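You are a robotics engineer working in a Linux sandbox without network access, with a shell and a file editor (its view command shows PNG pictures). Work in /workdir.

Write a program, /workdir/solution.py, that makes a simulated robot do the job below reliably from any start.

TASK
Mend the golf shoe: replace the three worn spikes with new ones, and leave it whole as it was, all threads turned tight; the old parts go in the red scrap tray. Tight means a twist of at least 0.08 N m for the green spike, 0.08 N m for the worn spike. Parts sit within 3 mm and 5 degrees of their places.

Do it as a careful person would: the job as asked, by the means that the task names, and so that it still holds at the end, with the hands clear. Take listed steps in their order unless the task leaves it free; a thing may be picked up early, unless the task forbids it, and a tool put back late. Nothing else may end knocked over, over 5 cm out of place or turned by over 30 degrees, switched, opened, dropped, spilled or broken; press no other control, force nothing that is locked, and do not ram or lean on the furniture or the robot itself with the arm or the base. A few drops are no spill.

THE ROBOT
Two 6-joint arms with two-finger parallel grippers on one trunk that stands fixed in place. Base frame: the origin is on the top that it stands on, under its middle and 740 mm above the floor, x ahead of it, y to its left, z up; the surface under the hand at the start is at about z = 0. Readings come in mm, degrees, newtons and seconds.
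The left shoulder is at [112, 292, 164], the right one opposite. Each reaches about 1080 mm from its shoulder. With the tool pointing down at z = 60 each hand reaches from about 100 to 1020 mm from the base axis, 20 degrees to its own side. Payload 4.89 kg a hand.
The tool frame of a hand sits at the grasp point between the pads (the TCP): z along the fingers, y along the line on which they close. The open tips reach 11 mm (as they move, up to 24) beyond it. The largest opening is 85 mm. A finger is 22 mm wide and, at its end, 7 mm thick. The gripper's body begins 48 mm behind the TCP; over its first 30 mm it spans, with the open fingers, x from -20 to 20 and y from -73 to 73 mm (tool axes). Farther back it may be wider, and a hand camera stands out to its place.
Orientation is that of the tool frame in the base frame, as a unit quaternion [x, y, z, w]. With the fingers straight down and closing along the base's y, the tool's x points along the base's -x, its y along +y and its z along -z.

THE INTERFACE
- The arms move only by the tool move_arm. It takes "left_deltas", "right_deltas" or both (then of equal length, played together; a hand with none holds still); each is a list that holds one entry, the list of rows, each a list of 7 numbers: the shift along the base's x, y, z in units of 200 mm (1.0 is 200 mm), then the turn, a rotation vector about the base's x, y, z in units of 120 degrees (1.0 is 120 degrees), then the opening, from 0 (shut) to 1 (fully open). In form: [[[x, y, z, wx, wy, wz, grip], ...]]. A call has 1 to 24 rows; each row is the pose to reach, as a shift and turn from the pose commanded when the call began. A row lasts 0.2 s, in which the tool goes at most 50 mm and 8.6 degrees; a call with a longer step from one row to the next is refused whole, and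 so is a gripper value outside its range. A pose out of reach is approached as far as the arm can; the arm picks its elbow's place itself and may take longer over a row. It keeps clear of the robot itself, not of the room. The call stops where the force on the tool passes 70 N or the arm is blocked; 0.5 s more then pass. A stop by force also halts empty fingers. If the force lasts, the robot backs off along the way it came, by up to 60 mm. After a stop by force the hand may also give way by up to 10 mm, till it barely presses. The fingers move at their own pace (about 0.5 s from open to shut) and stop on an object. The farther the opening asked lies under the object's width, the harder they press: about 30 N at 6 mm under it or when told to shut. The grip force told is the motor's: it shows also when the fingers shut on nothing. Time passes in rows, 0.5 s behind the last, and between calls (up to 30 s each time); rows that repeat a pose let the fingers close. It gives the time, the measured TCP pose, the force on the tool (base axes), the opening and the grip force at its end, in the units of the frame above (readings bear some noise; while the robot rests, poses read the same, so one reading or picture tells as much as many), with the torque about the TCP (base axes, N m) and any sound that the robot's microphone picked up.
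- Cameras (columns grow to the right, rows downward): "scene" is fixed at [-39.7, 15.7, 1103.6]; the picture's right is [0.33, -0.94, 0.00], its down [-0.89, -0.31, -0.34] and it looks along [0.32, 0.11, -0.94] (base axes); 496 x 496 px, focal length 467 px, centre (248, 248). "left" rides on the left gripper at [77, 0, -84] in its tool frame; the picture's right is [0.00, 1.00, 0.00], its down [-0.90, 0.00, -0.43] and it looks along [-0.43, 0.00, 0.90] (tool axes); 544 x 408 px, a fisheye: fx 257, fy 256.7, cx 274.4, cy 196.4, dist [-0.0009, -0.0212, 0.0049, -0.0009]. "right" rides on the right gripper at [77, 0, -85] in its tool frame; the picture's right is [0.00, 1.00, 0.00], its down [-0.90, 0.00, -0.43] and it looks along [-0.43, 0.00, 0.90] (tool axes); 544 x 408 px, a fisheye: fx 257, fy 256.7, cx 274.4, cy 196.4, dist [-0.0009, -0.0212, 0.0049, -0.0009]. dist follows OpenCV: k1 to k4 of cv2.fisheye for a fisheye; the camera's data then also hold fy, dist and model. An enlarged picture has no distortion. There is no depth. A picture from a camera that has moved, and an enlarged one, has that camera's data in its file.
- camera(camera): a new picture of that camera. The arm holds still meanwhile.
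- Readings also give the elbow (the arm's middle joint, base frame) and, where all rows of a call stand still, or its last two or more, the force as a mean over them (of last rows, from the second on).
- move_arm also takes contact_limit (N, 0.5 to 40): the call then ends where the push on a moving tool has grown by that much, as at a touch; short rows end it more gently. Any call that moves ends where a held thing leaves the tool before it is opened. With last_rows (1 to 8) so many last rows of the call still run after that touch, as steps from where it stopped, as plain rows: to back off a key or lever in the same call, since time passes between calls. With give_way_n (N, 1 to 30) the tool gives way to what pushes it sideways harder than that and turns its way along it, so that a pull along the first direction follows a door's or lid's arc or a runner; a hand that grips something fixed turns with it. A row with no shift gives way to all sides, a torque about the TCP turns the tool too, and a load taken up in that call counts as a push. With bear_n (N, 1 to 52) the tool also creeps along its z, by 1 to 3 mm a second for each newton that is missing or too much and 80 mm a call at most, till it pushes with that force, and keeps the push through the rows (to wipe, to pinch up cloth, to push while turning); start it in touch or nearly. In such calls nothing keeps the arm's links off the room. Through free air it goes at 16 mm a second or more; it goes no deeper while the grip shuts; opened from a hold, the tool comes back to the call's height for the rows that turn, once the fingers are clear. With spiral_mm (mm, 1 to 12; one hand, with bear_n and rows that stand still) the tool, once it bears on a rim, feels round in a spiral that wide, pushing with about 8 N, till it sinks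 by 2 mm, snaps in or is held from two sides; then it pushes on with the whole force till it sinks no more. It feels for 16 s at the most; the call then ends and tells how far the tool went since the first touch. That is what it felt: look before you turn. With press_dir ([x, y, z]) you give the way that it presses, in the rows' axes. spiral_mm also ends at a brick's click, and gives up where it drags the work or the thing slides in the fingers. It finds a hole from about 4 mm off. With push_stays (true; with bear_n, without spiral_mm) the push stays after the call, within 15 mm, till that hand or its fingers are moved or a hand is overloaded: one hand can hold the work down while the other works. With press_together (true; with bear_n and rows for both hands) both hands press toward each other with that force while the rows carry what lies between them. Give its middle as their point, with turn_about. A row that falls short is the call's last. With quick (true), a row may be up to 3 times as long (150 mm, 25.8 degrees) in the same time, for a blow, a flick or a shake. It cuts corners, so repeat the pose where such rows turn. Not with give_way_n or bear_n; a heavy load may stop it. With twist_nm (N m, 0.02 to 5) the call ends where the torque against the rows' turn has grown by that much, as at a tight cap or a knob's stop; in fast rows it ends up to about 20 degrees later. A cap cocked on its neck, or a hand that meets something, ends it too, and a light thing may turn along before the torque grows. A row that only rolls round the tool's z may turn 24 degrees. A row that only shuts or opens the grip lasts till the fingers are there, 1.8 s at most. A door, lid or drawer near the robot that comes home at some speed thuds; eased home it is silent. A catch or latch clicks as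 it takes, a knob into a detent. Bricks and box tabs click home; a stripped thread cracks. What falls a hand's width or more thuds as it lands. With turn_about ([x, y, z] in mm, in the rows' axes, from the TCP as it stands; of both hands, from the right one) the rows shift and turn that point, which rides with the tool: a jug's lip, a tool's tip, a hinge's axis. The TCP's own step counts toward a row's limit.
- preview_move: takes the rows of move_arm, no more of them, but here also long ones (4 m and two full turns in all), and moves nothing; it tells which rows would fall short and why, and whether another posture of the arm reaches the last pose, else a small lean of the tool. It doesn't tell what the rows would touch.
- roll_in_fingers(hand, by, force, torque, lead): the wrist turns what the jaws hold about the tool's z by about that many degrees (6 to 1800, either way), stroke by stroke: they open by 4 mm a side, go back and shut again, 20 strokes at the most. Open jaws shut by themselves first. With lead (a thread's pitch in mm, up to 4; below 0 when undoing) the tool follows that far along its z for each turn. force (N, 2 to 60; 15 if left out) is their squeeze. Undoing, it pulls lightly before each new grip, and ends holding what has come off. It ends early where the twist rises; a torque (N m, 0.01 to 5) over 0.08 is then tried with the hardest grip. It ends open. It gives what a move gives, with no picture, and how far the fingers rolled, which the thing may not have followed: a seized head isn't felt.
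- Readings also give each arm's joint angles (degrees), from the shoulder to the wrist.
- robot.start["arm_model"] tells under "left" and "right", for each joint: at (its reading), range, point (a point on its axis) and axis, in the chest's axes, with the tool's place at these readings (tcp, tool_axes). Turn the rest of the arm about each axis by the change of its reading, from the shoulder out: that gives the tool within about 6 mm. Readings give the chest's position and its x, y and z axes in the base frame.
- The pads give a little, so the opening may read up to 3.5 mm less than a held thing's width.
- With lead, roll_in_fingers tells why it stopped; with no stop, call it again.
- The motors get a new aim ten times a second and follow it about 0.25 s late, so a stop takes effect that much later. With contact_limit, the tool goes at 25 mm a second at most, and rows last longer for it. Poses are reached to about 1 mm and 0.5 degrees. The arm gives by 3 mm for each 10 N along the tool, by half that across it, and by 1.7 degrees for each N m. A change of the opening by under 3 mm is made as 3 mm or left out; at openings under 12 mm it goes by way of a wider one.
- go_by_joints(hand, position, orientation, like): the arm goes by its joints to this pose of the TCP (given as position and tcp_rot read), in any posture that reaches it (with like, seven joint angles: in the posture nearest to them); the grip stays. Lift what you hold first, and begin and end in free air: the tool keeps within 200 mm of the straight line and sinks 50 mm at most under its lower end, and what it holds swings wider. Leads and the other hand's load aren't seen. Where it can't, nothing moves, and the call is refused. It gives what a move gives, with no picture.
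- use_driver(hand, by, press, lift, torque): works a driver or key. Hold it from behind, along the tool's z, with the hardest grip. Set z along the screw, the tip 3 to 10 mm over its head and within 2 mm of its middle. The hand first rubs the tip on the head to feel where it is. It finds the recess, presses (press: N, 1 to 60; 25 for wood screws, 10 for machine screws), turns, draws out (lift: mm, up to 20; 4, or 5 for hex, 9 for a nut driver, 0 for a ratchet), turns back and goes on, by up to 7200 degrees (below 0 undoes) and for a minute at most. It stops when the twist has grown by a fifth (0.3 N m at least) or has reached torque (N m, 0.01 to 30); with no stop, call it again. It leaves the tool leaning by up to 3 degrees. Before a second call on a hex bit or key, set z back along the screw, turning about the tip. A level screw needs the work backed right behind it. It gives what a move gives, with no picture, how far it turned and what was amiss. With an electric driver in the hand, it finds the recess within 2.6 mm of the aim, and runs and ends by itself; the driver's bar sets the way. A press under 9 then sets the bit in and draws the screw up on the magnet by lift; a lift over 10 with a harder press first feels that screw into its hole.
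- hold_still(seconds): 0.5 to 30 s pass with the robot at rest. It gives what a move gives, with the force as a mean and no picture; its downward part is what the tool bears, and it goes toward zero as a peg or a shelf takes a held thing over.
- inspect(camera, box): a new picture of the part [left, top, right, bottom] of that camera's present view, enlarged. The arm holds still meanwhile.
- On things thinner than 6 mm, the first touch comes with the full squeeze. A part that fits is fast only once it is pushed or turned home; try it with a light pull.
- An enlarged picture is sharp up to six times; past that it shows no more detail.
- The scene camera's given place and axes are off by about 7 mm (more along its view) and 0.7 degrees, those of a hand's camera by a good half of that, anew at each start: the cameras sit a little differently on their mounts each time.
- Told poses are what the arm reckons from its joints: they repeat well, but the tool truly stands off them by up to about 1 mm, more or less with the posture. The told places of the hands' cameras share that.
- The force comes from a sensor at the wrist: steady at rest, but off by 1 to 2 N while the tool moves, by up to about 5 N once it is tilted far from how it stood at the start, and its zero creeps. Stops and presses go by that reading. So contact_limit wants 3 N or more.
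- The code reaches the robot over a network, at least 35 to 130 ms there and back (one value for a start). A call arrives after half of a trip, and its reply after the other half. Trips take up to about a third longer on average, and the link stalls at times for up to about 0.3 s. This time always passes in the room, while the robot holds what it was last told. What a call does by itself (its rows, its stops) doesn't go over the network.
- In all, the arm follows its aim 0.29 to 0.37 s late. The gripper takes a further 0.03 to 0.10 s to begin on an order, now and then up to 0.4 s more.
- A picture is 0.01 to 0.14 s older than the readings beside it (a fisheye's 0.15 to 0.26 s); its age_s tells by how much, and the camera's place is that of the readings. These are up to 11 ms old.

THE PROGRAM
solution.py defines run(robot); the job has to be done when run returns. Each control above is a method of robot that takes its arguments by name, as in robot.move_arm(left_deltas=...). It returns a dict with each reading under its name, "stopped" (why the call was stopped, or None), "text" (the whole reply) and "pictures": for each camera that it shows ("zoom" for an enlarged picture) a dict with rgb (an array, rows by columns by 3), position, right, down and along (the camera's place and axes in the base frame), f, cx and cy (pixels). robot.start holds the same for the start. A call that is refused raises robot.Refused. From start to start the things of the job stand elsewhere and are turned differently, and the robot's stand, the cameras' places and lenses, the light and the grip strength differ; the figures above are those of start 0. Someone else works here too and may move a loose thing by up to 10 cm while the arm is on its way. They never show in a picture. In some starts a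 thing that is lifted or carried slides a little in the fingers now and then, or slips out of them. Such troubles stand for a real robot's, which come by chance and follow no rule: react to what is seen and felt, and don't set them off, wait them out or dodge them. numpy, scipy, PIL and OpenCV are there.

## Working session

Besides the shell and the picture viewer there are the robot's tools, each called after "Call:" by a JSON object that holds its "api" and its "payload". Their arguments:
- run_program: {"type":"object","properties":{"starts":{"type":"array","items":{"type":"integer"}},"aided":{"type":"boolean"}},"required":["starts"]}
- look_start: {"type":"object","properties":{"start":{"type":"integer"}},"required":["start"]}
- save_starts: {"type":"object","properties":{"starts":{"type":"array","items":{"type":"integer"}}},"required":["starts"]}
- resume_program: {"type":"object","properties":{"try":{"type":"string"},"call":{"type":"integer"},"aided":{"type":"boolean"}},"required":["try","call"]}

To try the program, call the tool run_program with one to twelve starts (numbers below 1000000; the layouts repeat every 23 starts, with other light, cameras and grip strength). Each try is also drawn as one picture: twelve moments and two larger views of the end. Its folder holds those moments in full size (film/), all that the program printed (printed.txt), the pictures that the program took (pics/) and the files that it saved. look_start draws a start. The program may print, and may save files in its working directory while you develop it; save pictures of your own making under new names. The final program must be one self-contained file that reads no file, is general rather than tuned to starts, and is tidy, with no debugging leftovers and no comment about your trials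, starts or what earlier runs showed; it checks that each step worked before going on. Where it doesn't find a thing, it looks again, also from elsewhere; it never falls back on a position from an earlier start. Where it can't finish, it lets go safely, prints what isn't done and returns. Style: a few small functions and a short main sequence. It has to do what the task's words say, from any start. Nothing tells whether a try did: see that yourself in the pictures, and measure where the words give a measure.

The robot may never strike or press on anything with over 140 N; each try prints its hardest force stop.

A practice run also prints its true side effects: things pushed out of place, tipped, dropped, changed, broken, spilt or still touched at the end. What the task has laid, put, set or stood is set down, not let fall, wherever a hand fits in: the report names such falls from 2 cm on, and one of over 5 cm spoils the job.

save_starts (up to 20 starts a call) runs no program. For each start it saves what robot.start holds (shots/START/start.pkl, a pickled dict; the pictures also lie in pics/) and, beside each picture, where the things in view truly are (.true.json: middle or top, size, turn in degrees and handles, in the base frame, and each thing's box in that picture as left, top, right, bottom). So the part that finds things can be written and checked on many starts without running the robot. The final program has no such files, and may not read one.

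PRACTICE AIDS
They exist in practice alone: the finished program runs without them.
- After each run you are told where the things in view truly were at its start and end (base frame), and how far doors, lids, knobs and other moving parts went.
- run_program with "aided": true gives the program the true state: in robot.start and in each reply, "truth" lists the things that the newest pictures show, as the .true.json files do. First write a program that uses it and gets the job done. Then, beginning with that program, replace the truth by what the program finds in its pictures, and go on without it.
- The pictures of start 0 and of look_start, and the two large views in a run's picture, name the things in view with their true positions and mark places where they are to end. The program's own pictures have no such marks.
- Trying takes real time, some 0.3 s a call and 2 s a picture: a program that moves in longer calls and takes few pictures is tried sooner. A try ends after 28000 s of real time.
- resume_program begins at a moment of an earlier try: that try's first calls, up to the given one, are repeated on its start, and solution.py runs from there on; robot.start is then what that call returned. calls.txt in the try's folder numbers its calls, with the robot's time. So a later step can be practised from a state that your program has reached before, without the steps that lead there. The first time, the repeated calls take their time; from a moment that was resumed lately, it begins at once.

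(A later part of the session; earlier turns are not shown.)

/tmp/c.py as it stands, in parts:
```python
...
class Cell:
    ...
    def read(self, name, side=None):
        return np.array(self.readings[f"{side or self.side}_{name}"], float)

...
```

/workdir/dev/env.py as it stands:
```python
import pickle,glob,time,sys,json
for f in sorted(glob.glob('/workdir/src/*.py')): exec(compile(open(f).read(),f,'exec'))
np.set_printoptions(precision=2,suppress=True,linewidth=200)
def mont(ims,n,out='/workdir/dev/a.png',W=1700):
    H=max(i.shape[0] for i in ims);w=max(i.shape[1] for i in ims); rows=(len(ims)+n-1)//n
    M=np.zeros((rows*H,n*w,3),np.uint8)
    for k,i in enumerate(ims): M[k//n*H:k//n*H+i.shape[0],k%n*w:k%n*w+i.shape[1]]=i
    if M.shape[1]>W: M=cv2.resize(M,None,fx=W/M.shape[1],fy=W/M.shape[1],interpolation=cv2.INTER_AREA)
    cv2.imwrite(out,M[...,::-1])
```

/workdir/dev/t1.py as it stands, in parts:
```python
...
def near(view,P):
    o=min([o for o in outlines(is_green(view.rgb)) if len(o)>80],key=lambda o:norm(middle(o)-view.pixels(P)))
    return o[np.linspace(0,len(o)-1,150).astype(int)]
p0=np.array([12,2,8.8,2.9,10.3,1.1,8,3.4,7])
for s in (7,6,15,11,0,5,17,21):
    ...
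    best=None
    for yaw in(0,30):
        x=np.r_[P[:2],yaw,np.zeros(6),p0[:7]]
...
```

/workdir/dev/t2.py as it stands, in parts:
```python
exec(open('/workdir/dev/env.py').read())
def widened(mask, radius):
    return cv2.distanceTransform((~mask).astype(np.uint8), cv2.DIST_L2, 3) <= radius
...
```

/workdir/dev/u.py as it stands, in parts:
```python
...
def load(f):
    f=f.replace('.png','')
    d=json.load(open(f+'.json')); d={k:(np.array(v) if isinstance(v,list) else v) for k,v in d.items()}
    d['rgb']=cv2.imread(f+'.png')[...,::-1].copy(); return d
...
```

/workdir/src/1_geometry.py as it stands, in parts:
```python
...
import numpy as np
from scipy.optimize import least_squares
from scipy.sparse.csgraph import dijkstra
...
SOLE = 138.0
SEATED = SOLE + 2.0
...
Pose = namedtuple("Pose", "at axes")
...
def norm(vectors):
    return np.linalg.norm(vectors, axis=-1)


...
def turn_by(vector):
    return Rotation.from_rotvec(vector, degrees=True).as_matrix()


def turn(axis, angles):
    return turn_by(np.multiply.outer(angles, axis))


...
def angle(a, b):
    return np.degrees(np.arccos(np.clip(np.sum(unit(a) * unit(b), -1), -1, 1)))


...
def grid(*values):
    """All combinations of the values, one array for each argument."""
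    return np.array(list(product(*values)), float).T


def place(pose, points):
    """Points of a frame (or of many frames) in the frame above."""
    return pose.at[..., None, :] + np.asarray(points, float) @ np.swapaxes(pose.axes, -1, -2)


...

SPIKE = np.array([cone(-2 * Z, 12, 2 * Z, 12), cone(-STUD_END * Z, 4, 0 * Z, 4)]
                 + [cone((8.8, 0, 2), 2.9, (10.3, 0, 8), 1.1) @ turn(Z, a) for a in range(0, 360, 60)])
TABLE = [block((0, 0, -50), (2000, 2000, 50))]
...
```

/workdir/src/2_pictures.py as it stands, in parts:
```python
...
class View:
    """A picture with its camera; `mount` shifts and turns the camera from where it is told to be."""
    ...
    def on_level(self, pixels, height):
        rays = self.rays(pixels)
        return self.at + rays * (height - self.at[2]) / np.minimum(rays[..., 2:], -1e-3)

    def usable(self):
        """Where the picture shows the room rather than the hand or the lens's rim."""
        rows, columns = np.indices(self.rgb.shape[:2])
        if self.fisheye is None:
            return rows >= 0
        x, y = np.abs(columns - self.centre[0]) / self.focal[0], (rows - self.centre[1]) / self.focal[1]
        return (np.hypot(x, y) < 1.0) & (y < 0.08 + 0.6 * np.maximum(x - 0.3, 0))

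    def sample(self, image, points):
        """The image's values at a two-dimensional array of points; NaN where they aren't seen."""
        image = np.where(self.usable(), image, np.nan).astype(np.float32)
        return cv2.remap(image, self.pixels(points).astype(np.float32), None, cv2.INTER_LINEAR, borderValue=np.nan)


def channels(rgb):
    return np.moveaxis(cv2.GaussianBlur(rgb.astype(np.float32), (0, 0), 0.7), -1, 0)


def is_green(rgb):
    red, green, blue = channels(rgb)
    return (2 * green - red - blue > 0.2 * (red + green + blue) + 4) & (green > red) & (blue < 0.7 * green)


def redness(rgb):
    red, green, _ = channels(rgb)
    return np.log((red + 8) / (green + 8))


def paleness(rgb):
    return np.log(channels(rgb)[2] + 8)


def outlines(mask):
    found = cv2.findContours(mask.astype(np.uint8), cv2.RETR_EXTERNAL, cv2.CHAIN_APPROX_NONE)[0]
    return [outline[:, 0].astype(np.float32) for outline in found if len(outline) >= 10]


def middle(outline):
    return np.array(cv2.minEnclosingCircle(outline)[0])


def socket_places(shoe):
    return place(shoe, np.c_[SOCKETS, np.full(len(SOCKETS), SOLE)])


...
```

View /workdir/dev/a.png

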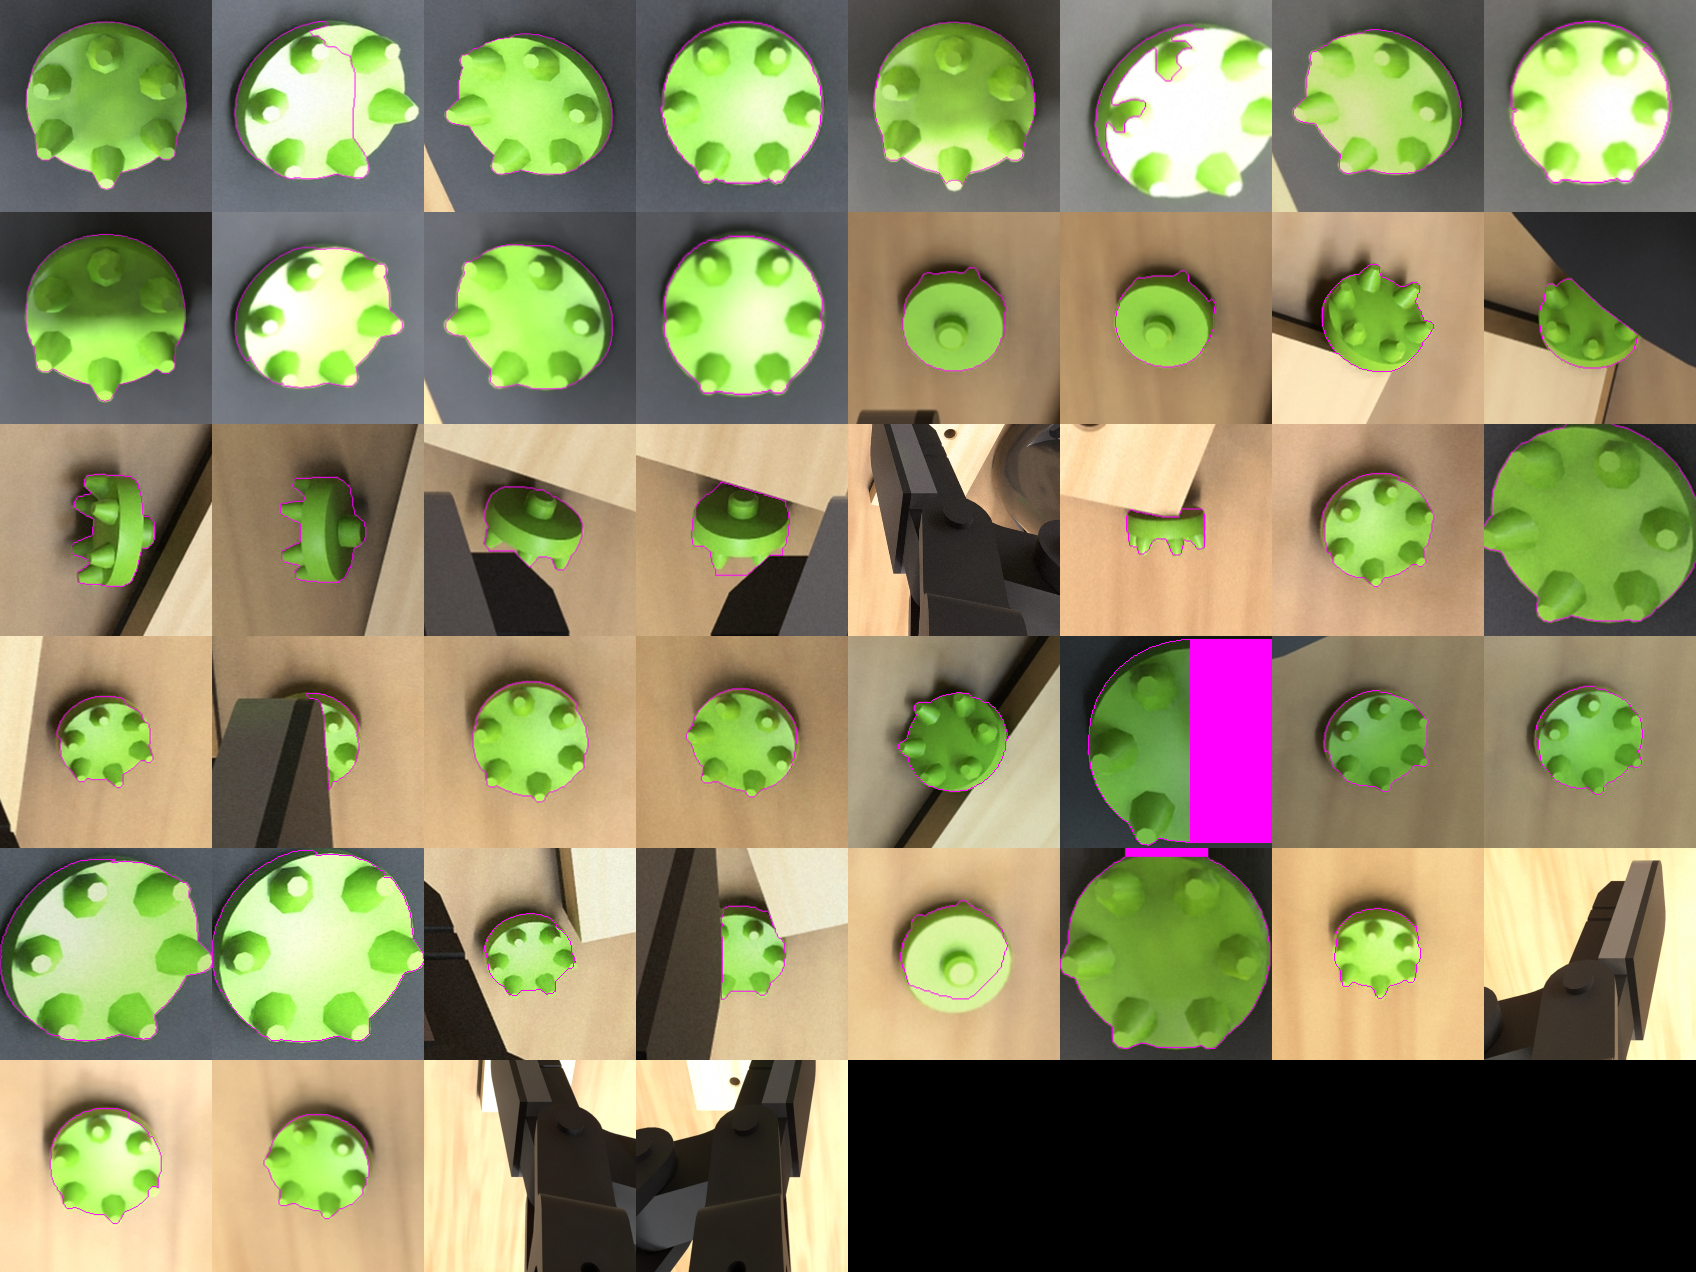

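```bash
cd /workdir && python3 - <<'E'
s=open('dev/t2.py').read()
a=s.index('def widened'); b=s.index('ims=[]')
s=s[:a]+'''
def silhouette(view, point, colour=is_green):
    """The outline of the spike nearest to a point. Glare whitens its faces, so its colours are learned on the spot."""
    scale = view.focal[0] / norm(point - view.at)
    sure = cv2.erode(colour(view.rgb).astype(np.uint8), np.ones((5, 5))) > 0
    pixels = np.moveaxis(np.indices(sure.shape, np.float32)[::-1], 0, -1)
    if not sure.any():
        return None
    centre = pixels[sure][norm(pixels[sure] - view.pixels(point)).argmin()]
    for reach in (16, 18, 18, 16):
        away = norm(pixels - centre) / scale
        seeds = pixels[sure & (away < reach)]
        centre = middle(seeds)
    labels = np.where(away < 17.5, cv2.GC_PR_BGD, cv2.GC_BGD).astype(np.uint8)
    cv2.fillConvexPoly(labels, cv2.convexHull(seeds).astype(int), cv2.GC_PR_FGD)
    labels[sure] = cv2.GC_FGD
    x, y, w, h = cv2.boundingRect((away < 22).astype(np.uint8))
    box = np.s_[y:y + h, x:x + w]
    labels = cv2.grabCut(view.rgb[box].copy(), labels[box].copy(), None, None, None, 3, cv2.GC_INIT_WITH_MASK)[0]
    return max(outlines(labels % 2), key=cv2.contourArea) + np.float32((x, y))
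'''+s[b:]
open('dev/t2.py','w').write(s)
E
python3 dev/t2.py
```

```text
0.1319749734618447
```

View /workdir/dev/a.png

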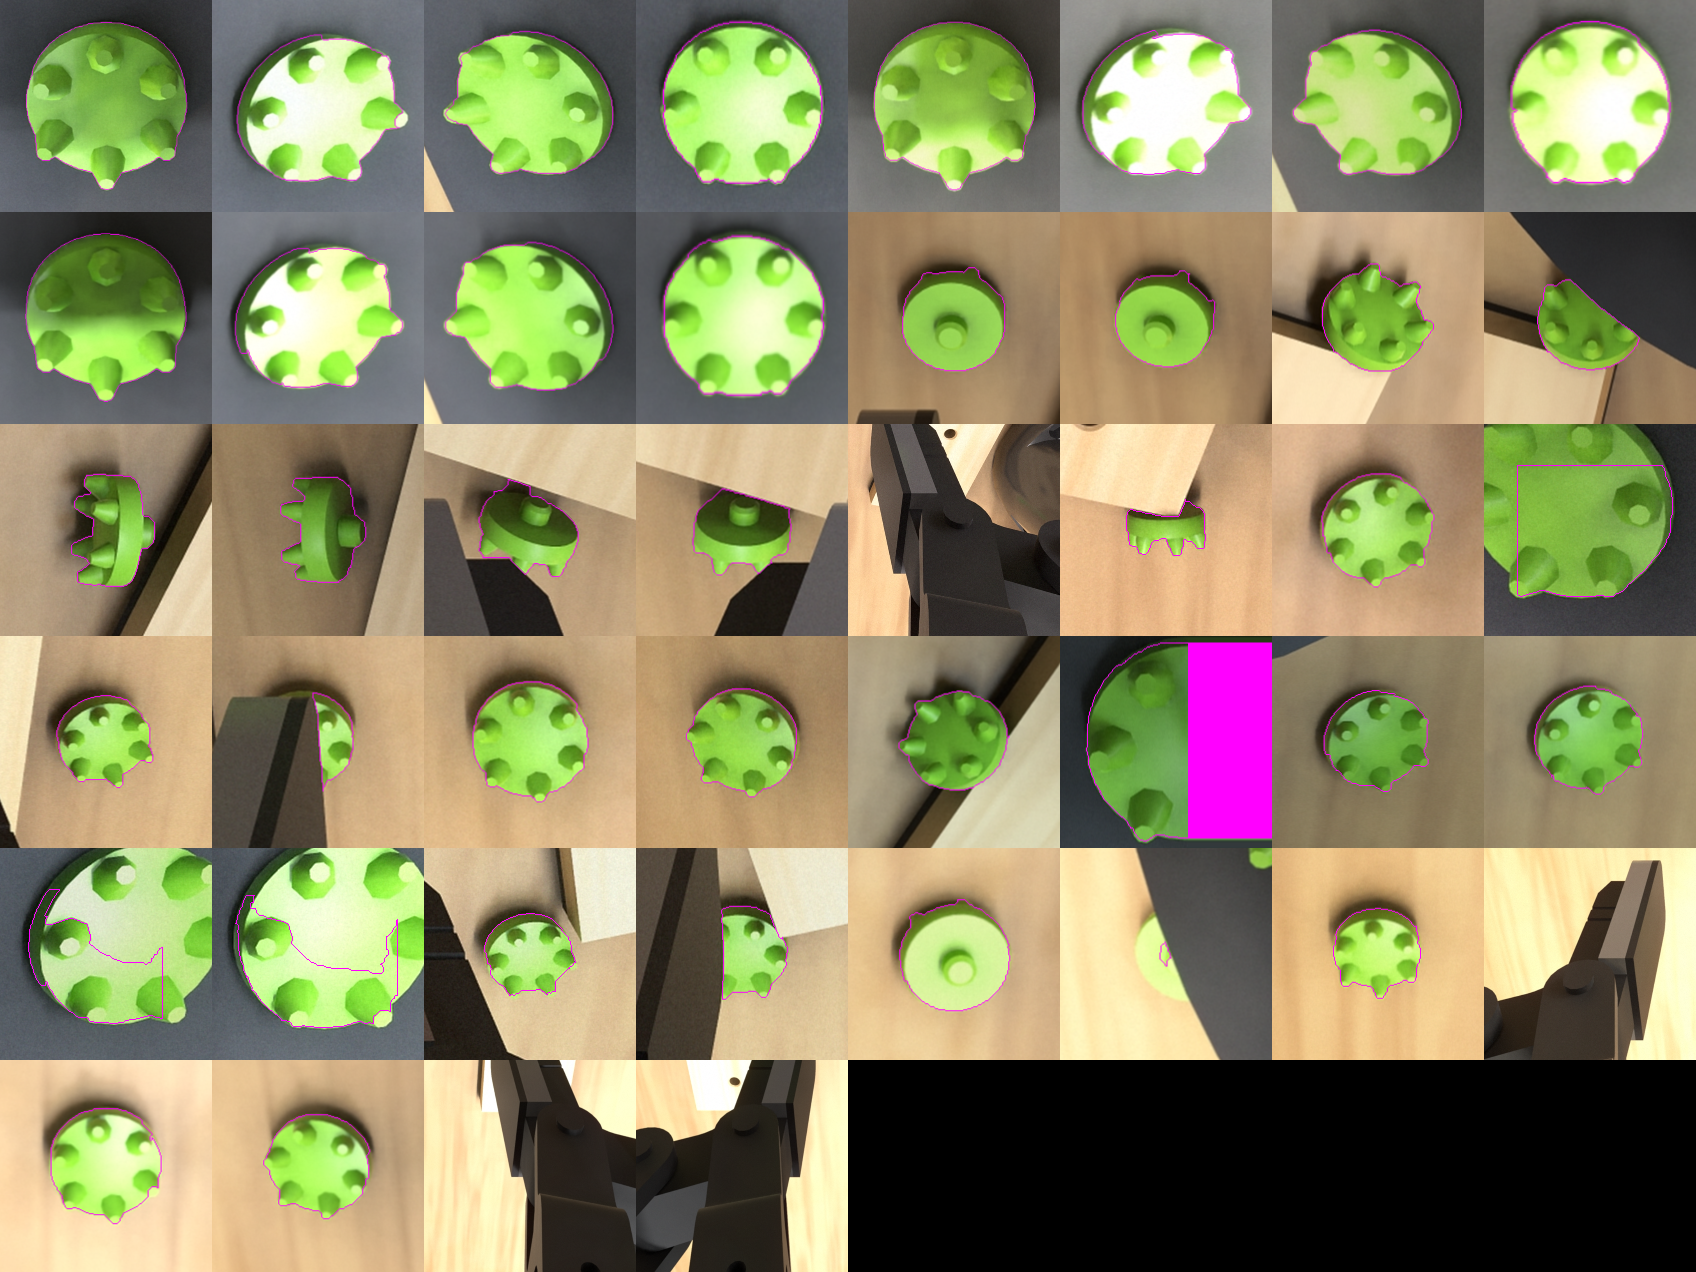

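```bash
cd /workdir && export OMP_NUM_THREADS=1 OPENBLAS_NUM_THREADS=1 && python3 - <<'E'
s=open('dev/t2.py').read()
a=s.index('def silhouette'); b=s.index('ims=[]')
open('src/3_spikes.py','w').write('# ---------------------------------------------------------------- spikes in pictures\n\n'+s[a:b]+'\n\n')
s=open('dev/t1.py').read()
s=s.replace("o=min([o for o in outlines(is_green(view.rgb)) if len(o)>80],key=lambda o:norm(middle(o)-view.pixels(P)))","o=silhouette(view,P)")
s=s.replace("p0=np.array([12,2,8.8,2.9,10.3,1.1,8,3.4,7])","p0=np.array([12,2,9,3,10.3,1.4,7,3.4,7])").replace("for yaw in(0,30)","for yaw in(0,)")
s+="    print('    per view',[np.sqrt(np.mean(f**2)).round(2).item() for f in best.fun[:900].reshape(6,-1)])\n"
open('dev/t1.py','w').write(s)
E
sed -i '1s/^/import os; os.environ["OMP_NUM_THREADS"]=os.environ["OPENBLAS_NUM_THREADS"]="1"\n/' dev/env.py
time python3 dev/t1.py
```

```text
7 [259.0, 166.0, 141.0] [258.95 166.34   0.12] [-2.78  0.7  -8.08  0.34  0.02 -0.14] [11.93  2.26  8.64  3.36 10.33  1.32  7.12] 0.183
    per view [0.09, 0.16, 0.14, 0.25, 0.13, 0.27]
6 [209.0, 116.0, 141.0] [208.5  116.26   0.19] [ 2.94 -0.95  8.18  0.2   0.27  0.01] [11.99  2.    9.04  2.99 10.25  1.41  6.8 ] 0.165
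    per view [0.1, 0.17, 0.09, 0.3, 0.13, 0.1]
15 [259.0, 166.0, 141.0] [259.8  166.06  -0.09] [-1.22  1.18  3.9   0.39 -0.09  0.15] [11.93  2.16  9.16  2.87 10.26  1.4   6.89] 0.178
    per view [0.13, 0.1, 0.1, 0.31, 0.11, 0.22]
11 [259.0, 166.0, 141.0] [258.87 165.96  -0.08] [1.65 2.18 0.83 0.19 0.16 0.24] [11.98  2.08  9.03  3.   10.24  1.43  6.88] 0.128
    per view [0.07, 0.14, 0.09, 0.18, 0.1, 0.14]
0 [209.0, 116.0, 141.0] [208.89 116.07   0.12] [ 2.13 -1.95 -3.91 -0.13 -0.46  0.13] [12.    2.05  8.74  3.27 10.29  1.35  6.94] 0.13
    per view [0.08, 0.07, 0.11, 0.19, 0.14, 0.16]
5 [159.0, 66.0, 141.0] [158.81  65.98   0.06] [ 0.27  5.87 -4.72  0.26  0.19  0.2 ] [11.96  2.15  8.71  3.3  10.28  1.4   6.85] 0.173
    per view [0.1, 0.08, 0.14, 0.31, 0.1, 0.19]
17 [259.0, 216.0, 141.0] [259.29 215.68   0.17] [ 2.51 -0.98 -1.86 -0.32 -0.24 -0.04] [11.97  2.03  9.19  2.86 10.14  1.5   6.85] 0.211
    per view [0.24, 0.18, 0.25, 0.28, 0.1, 0.18]
21 [259.0, 166.0, 141.0] [258.32 165.08  -0.11] [-1.28 -0.38 -1.96  0.33 -0.36  0.08] [11.96  2.31  8.84  3.13 10.22  1.48  6.94] 0.216
    per view [0.13, 0.09, 0.12, 0.38, 0.19, 0.25]
real	0m25.643s
user	0m25.873s
sys	0m0.428s
```

```bash
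cd /workdir && sed -i 's/cone(-STUD_END \* Z, 4, 0 \* Z, 4)/cone(-STUD_END * Z, 3.3, -2 * Z, 3.8)/; s/cone((8.8, 0, 2), 2.9, (10.3, 0, 8), 1.1)/cone((9, 0, 2), 3, (10.25, 0, 6.9), 1.4)/' src/1_geometry.py && cat >> src/3_spikes.py <<'E'
def outline_misses(view, outline, spike, shape=SPIKE):
    """How far each point of an outline lies outside the spike's silhouette."""
    reach = (view.pixels(spike.at + shape @ spike.axes.T) @ COMPASS.T).max(1)
    return ((outline @ COMPASS.T)[:, None] - reach).max(2).min(1) * norm(spike.at - view.at) / view.focal[0]


def fit_spike(sightings, guess, shape=SPIKE, softness=0.25, steps=30, ties=lambda spike: []):
    """The mean miss and the pose, near the guess, that best explains the (view, outline) pairs."""
    def pose(change):
        return Pose(guess.at + change[:3], turn_by(5 * change[3:]) @ guess.axes)

    def misses(change):
        spike = pose(change)
        return np.concatenate([outline_misses(*sighting, spike, shape) for sighting in sightings] + [ties(spike)])

    fit = least_squares(misses, np.zeros(6), loss="cauchy", f_scale=softness, max_nfev=steps, x_scale=3.0)
    return np.minimum(np.abs(fit.fun), 1).mean(), pose(fit.x)


def spike_from_scratch(sightings, shape=SPIKE):
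    """Like fit_spike, for a spike that may lie any way up."""
    rays = [view.rays(middle(outline)) for view, outline in sightings]
    across = [np.eye(3) - np.outer(ray, ray) for ray in rays]
    at = np.linalg.solve(sum(across), sum(a @ view.at for a, (view, _) in zip(across, sightings)))
    leans = [(0, 0), (180, 0), *product((45, 90, 135), range(0, 360, 60))]
    guesses = [Pose(at, turn(Z, yaw) @ turn(Y, tilt) @ turn(Z, roll)) for (tilt, yaw), roll in product(leans, (0, 30))]
    thinned = [(view, outline[::2]) for view, outline in sightings]
    rough = sorted((fit_spike(thinned, guess, shape, 1.0, 7) for guess in guesses), key=lambda fit: fit[0])
    return min((fit_spike(sightings, spike, shape) for _, spike in rough[:5]), key=lambda fit: fit[0])


COMPASS = (turn(Z, np.arange(0, 360, 7.5)) @ X)[:, :2]
E
python3 - <<'E'
s=open('/workdir/src/3_spikes.py').read()
s=s.replace("""    return max(outlines(labels % 2), key=cv2.contourArea) + np.float32((x, y))
""","""    outline = max(outlines(labels % 2), key=cv2.contourArea, default=None)
    if outline is None or cv2.contourArea(outline) < 100 * scale ** 2:
        return None
    return outline[np.arange(100) * len(outline) // 100] + np.float32((x, y))
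""")
open('/workdir/src/3_spikes.py','w').write(s)
E
cat > dev/t3.py <<'E'
exec(open('/workdir/dev/env.py').read())
def calib(D):
    P=D['P']+2*Z; O=[silhouette(View(p),P) for p in D['cal']]
    def res(x):
        sp=Pose(np.r_[P[:2]+x[:2],SEATED],turn(Z,x[2]))
        return np.r_[np.concatenate([outline_misses(View(pic,x[3:9]),o,sp) for pic,o in zip(D['cal'],O)]),x[3:9]*[.02,.02,.02,.2,.2,.2]]
    r=least_squares(res,np.zeros(9)); r=least_squares(res,r.x,loss='soft_l1',f_scale=.15); return r.x[3:]
if __name__=='__main__':
  M={}
  for s in (7,6,15,11,0,5,17,21):
    D=pickle.load(open(f'runs/011_start{s}/d.pkl','rb')); m=M[s]=calib(D); print(s,m)
    for T,ps in D['obj']:
        S=[(View(p,m),silhouette(View(p,m),np.array(T['centre']))) for p in ps]
        if len(S)<2 or any(o is None for v,o in S): continue
        t=time.time(); e,sp=spike_from_scratch(S)
        print('   ',T['centre'],T['tilt'],'fit',sp.at,angle(sp.axes[:,2],Z).round(1),sp.axes[:,2],round(e,3),'t',round(time.time()-t,1),'sep',angle(*[v.at-sp.at for v,o in S]).round())
  pickle.dump(M,open('dev/mounts.pkl','wb'))
E
time python3 dev/t3.py
```

```text
7 [-2.79  0.63 -7.94  0.34  0.03 -0.14]
    [416.0, 331.0, 8.0] 180 fit [416.18 331.43   5.17] 179.5 [-0.01 -0.01 -1.  ] 0.167 t 0.6 sep 10.0
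    [300.0, 290.0, 11.0] 54 fit [299.83 289.35   9.88] 53.7 [-0.24 -0.77  0.59] 0.231 t 0.6 sep 31.0
6 [ 2.89 -0.92  8.17  0.21  0.29  0.02]
    [307.0, 231.0, 12.0] 90 fit [306.03 231.67  10.91] 88.5 [ 1.   -0.06  0.03] 0.248 t 0.6 sep 32.0
    [292.0, 370.0, 12.0] 90 fit [291.7  370.05  10.94] 92.7 [ 0.18  0.98 -0.05] 0.368 t 0.6 sep 30.0
15 [-1.21  1.12  3.95  0.39 -0.09  0.14]
    [297.0, 228.0, 8.0] 0 fit [307.98 215.51  39.58] 125.2 [-0.82  0.02 -0.58] 0.717 t 0.6 sep 37.0
11 [1.64 2.16 0.8  0.19 0.16 0.23]
    [242.0, 364.0, 8.0] 0 fit [242.36 364.02   7.26] 1.4 [-0.02 -0.01  1.  ] 0.327 t 0.5 sep 27.0
    [387.0, 199.0, 8.0] 0 fit [387.28 199.49   6.25] 0.4 [0.01 0.   1.  ] 0.15 t 0.5 sep 16.0
0 [ 2.11 -1.94 -3.83 -0.12 -0.46  0.14]
    [224.0, 218.0, 11.0] 55 fit [ 173.75  260.29 -120.4 ] 131.0 [-0.34  0.67 -0.66] 0.884 t 0.6 sep 18.0
    [97.0, 259.0, 8.0] 0 fit [ 95.87 260.32   3.32] 1.6 [ 0.01 -0.03  1.  ] 0.151 t 0.5 sep 4.0
5 [ 0.18  5.9  -4.66  0.29  0.22  0.21]
    [94.0, 179.0, 8.0] 0 fit [133.86 112.81 149.71] 106.5 [-0.96  0.05 -0.28] 0.638 t 0.6 sep 8.0
    [232.0, 393.0, 8.0] 0 fit [231.72 393.27   6.84] 0.8 [-0.01  0.    1.  ] 0.369 t 0.6 sep 24.0
17 [ 2.53 -1.   -1.85 -0.32 -0.24 -0.04]
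21 [-1.28 -0.41 -1.84  0.34 -0.36  0.07]
    [371.0, 309.0, 8.0] 0 fit [370.36 307.36   7.11] 2.8 [-0.02  0.04  1.  ] 0.249 t 0.5 sep 19.0
real	0m30.248s
user	0m30.519s
sys	0m0.397s
```

```bash
cd /workdir && python3 - <<'E'
s=open('src/2_pictures.py').read()
s=s.replace('''        """The image's values at a two-dimensional array of points; NaN where they aren't seen."""
        image = np.where(self.usable(), image, np.nan).astype(np.float32)
        return cv2.remap(image, self.pixels(points).astype(np.float32), None, cv2.INTER_LINEAR, borderValue=np.nan)
''','''        """A measure of the picture's colour at the points; NaN where they aren't seen."""
        image = np.where(self.usable(), measure(self.rgb), np.nan)
        return map_coordinates(image, np.moveaxis(self.pixels(points), -1, 0)[::-1], order=1, cval=np.nan)
''').replace("def sample(self, image, points)","def sample(self, measure, points)")
s=s.replace('''def socket_places(shoe):''','''def round_edge(centre, radius, margin, count=24):
    """Pairs of points on either side of a circle; a negative margin puts the outer one first."""
    ring = turn(Z, np.arange(count) * 360 / count) @ X
    return np.stack([centre + (radius - margin) * ring, centre + (radius + margin) * ring], 1)


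def square_edge(centre, half, margin, axes=np.eye(3)):
    """Pairs of points just inside and just outside a rectangle."""
    pairs = [[(out + part * np.cross(Z, out)) * (*half, 0) + shift * out for shift in (-margin, margin)]
             for out in (X, Y, -X, -Y) for part in np.linspace(-0.8, 0.8, 5)]
    return centre + np.array(pairs) @ axes.T


EDGES = {
    "leaflet": (paleness, 0.3, 8.0, square_edge((-21, 0, 132), (152, 210), 6, turn(Y, -60))),
    "tray": (redness, 0.3, 4.0, square_edge((0, 0, 24), (75, 55), 4)),
    "holder": (paleness, 0.15, 3.0, np.vstack([square_edge((0, 0, 17), (80, 35), 3)]
                                              + [round_edge((x, 0, 17), 4.5, -4, 4) for x in (-50, 0, 50)])),
    "head": (brightness, 0.3, 0.5, round_edge((0, 0, SEATED + 2), 12, 0.6)),
    "socket": (brightness, 0.5, 0.5, np.vstack([round_edge((0, 0, SOLE), 7.5, 0.6), round_edge((0, 0, SOLE), 5.1, -0.6)])),
}


def on_table(x, y, yaw):
    return Pose(np.stack([x, y, 0 * x], -1), turn(Z, yaw))


def find_edges(name, views, guesses, least=0.5):
    """The pose, near one of the guesses (x, y, yaw), at which a thing's edges show best; None if they don't."""
    measure, contrast, step, pairs = EDGES[name]

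    def scores(guesses):
        points = place(on_table(*guesses.T), pairs.reshape(-1, 3))
        values = np.array([view.sample(measure, points) for view in views])
        edges = np.tanh((values[..., ::2] - values[..., 1::2]) / contrast)
        return np.mean(np.nansum(edges, 0) / np.maximum(np.isfinite(edges).sum(0), 1), -1)

    if len(guesses) == 0:
        return None
    best = guesses[np.concatenate([scores(part) for part in np.array_split(guesses, len(guesses) // 5000 + 1)]).argmax()]
    for size in (step, step / 2, step / 3):
        guesses = best + size * grid(*[range(-3, 4)] * 3).T * (1, 1, 57 / np.abs(pairs[..., :2]).max())
        found = scores(guesses)
        best = np.average(guesses, 0, np.exp(40 * found))
    global LAST; LAST = found.max()
    return on_table(*best) if found.max() > least else None


def dark_spots(view, height):
    darkness = cv2.morphologyEx(brightness(view.rgb), cv2.MORPH_BLACKHAT, np.ones((13, 13)))
    peaks = (darkness > 0.5) & (darkness == cv2.dilate(darkness, np.ones((9, 9)))) & view.usable()
    spots = view.on_level(np.argwhere(peaks)[:, ::-1], height)
    around = view.sample(brightness, spots[:, None] + round_edge(0, 8, 0, 8)[:, 0])
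    return spots[around.min(1) > view.sample(brightness, spots) + 0.4]


def find_holder(views):
    holes = np.vstack([dark_spots(view, 17) for view in views])
    guesses = [(*(hole + turn(Z, yaw) @ (x, 0, 0))[:2], yaw) for hole in holes for yaw in range(0, 360, 4) for x in (0, 50)]
    return find_edges("holder", views, np.array(guesses))


def find_tray(views):
    guesses = []
    for view in views:
        for outline in outlines((redness(view.rgb) > 0.6) & view.usable()):
            (x, y), size, _ = cv2.minAreaRect(view.on_level(outline, 20)[:, :2].astype(np.float32))
            if 60 < max(size) < 220:
                guesses.extend((x, y, 0) + grid(range(-40, 41, 5), range(-40, 41, 5), range(0, 180, 6)).T)
    return find_edges("tray", views, np.array(guesses))


def find_leaflet(views):
    return find_edges("leaflet", views, grid(range(350, 750, 12), range(100, 650, 12), range(-28, 29, 4)).T, 0.3)


def socket_places(shoe):''')
s=s.replace('''def paleness(rgb):''','''def brightness(rgb):
    return np.log(channels(rgb)[1] + 8)


def paleness(rgb):''')
open('src/2_pictures.py','w').write(s)
s=open('src/1_geometry.py').read()
s=s.replace("from scipy.optimize","from scipy.ndimage import map_coordinates\nfrom scipy.optimize")
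open('src/1_geometry.py','w').write(s)
E
cat > dev/t4.py <<'E'
exec(open('/workdir/dev/env.py').read())
M=pickle.load(open('dev/mounts.pkl','rb')); ims=[]
for s in (7,6,15,11,0,5,17,21):
    D=pickle.load(open(f'runs/011_start{s}/d.pkl','rb')); V=[View(p,M[s]) for p in D['wide'][:3]]; I=[v.rgb.copy() for v in V]
    for name,f,tn in (('holder',find_holder,'spike holder'),('tray',find_tray,'red scrap tray'),('leaflet',find_leaflet,'leaflet')):
        T=[t for t in D['truth'] if t['name']==tn][0]; t=time.time(); p=f(V)
        print(s,name,round(LAST,2),'t',round(time.time()-t,1),p and (p.at-T.get('centre',T.get('top')))[:2],p and round((np.degrees(np.arctan2(p.axes[1,0],p.axes[0,0]))-T['yaw']+45)%90-45,1),T['size'])
        if p:
          for v,im in zip(V,I):
            for k,q in enumerate(v.pixels(place(p,EDGES[name][3].reshape(-1,3)))): cv2.circle(im,tuple(q.round().astype(int)),1,(0,0,255) if k%2 else (255,0,255),-1)
    if s in (6,5,17): ims+=I
mont(ims,3)
E
time python3 dev/t4.py
```

```text
7 holder 0.97 t 0.2 [-1.1  -0.92] 0.5 [160.0, 70.0, 17.0]
7 tray 0.78 t 0.3 [-2.56  4.56] 0.8 [136.0, 96.0]
7 leaflet 0.69 t 0.4 [-1.11  0.86] 1.2 [420.0, 193.0, 265.0]
6 holder 0.96 t 0.2 [-0.9  -0.59] -0.1 [160.0, 70.0, 17.0]
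6 tray 0.77 t 0.3 [-1.05  4.55] 1.0 [136.0, 96.0]
6 leaflet 0.76 t 0.4 [-0.76  2.22] 0.9 [420.0, 193.0, 265.0]
15 holder 0.99 t 0.1 [1.95 0.35] -0.3 [160.0, 70.0, 17.0]
15 tray 0.77 t 0.3 [-1.19  4.2 ] 1.0 [136.0, 96.0]
15 leaflet 0.9 t 0.3 [1.64 0.88] -0.5 [420.0, 193.0, 265.0]
11 holder 0.9 t 0.1 [-0.38 -0.53] -0.7 [160.0, 70.0, 17.0]
11 tray 0.77 t 0.3 [-1.19  3.25] 1.1 [136.0, 96.0]
11 leaflet 0.68 t 0.3 [0.71 2.93] 0.2 [420.0, 193.0, 265.0]
0 holder 0.82 t 0.1 [ 0.17 -0.5 ] -0.2 [160.0, 70.0, 17.0]
0 tray 0.79 t 0.2 [-0.66  5.19] 1.1 [136.0, 96.0]
0 leaflet 0.78 t 0.3 [0.17 1.25] 0.6 [420.0, 193.0, 265.0]
5 holder 0.99 t 0.2 [-0.36 -0.42] 0.2 [160.0, 70.0, 17.0]
5 tray 0.91 t 0.3 [-0.78  2.27] -1.3 [136.0, 96.0]
5 leaflet 0.84 t 0.3 [ 0.72 -0.63] 0.7 [420.0, 193.0, 265.0]
17 holder 0.38 t 0.1 None None [160.0, 70.0, 17.0]
17 tray 0.81 t 0.3 [0.33 2.1 ] 0.8 [136.0, 96.0]
17 leaflet 0.57 t 0.3 [1.4  1.81] 0.6 [420.0, 193.0, 265.0]
21 holder 0.86 t 0.1 [-0.94 -2.8 ] -0.3 [160.0, 70.0, 17.0]
21 tray 0.79 t 0.3 [-2.48  1.82] 1.0 [136.0, 96.0]
21 leaflet 0.66 t 0.3 [-0.09 -2.12] 1.0 [420.0, 193.0, 265.0]
real	0m6.448s
user	0m5.936s
sys	0m0.509s
```

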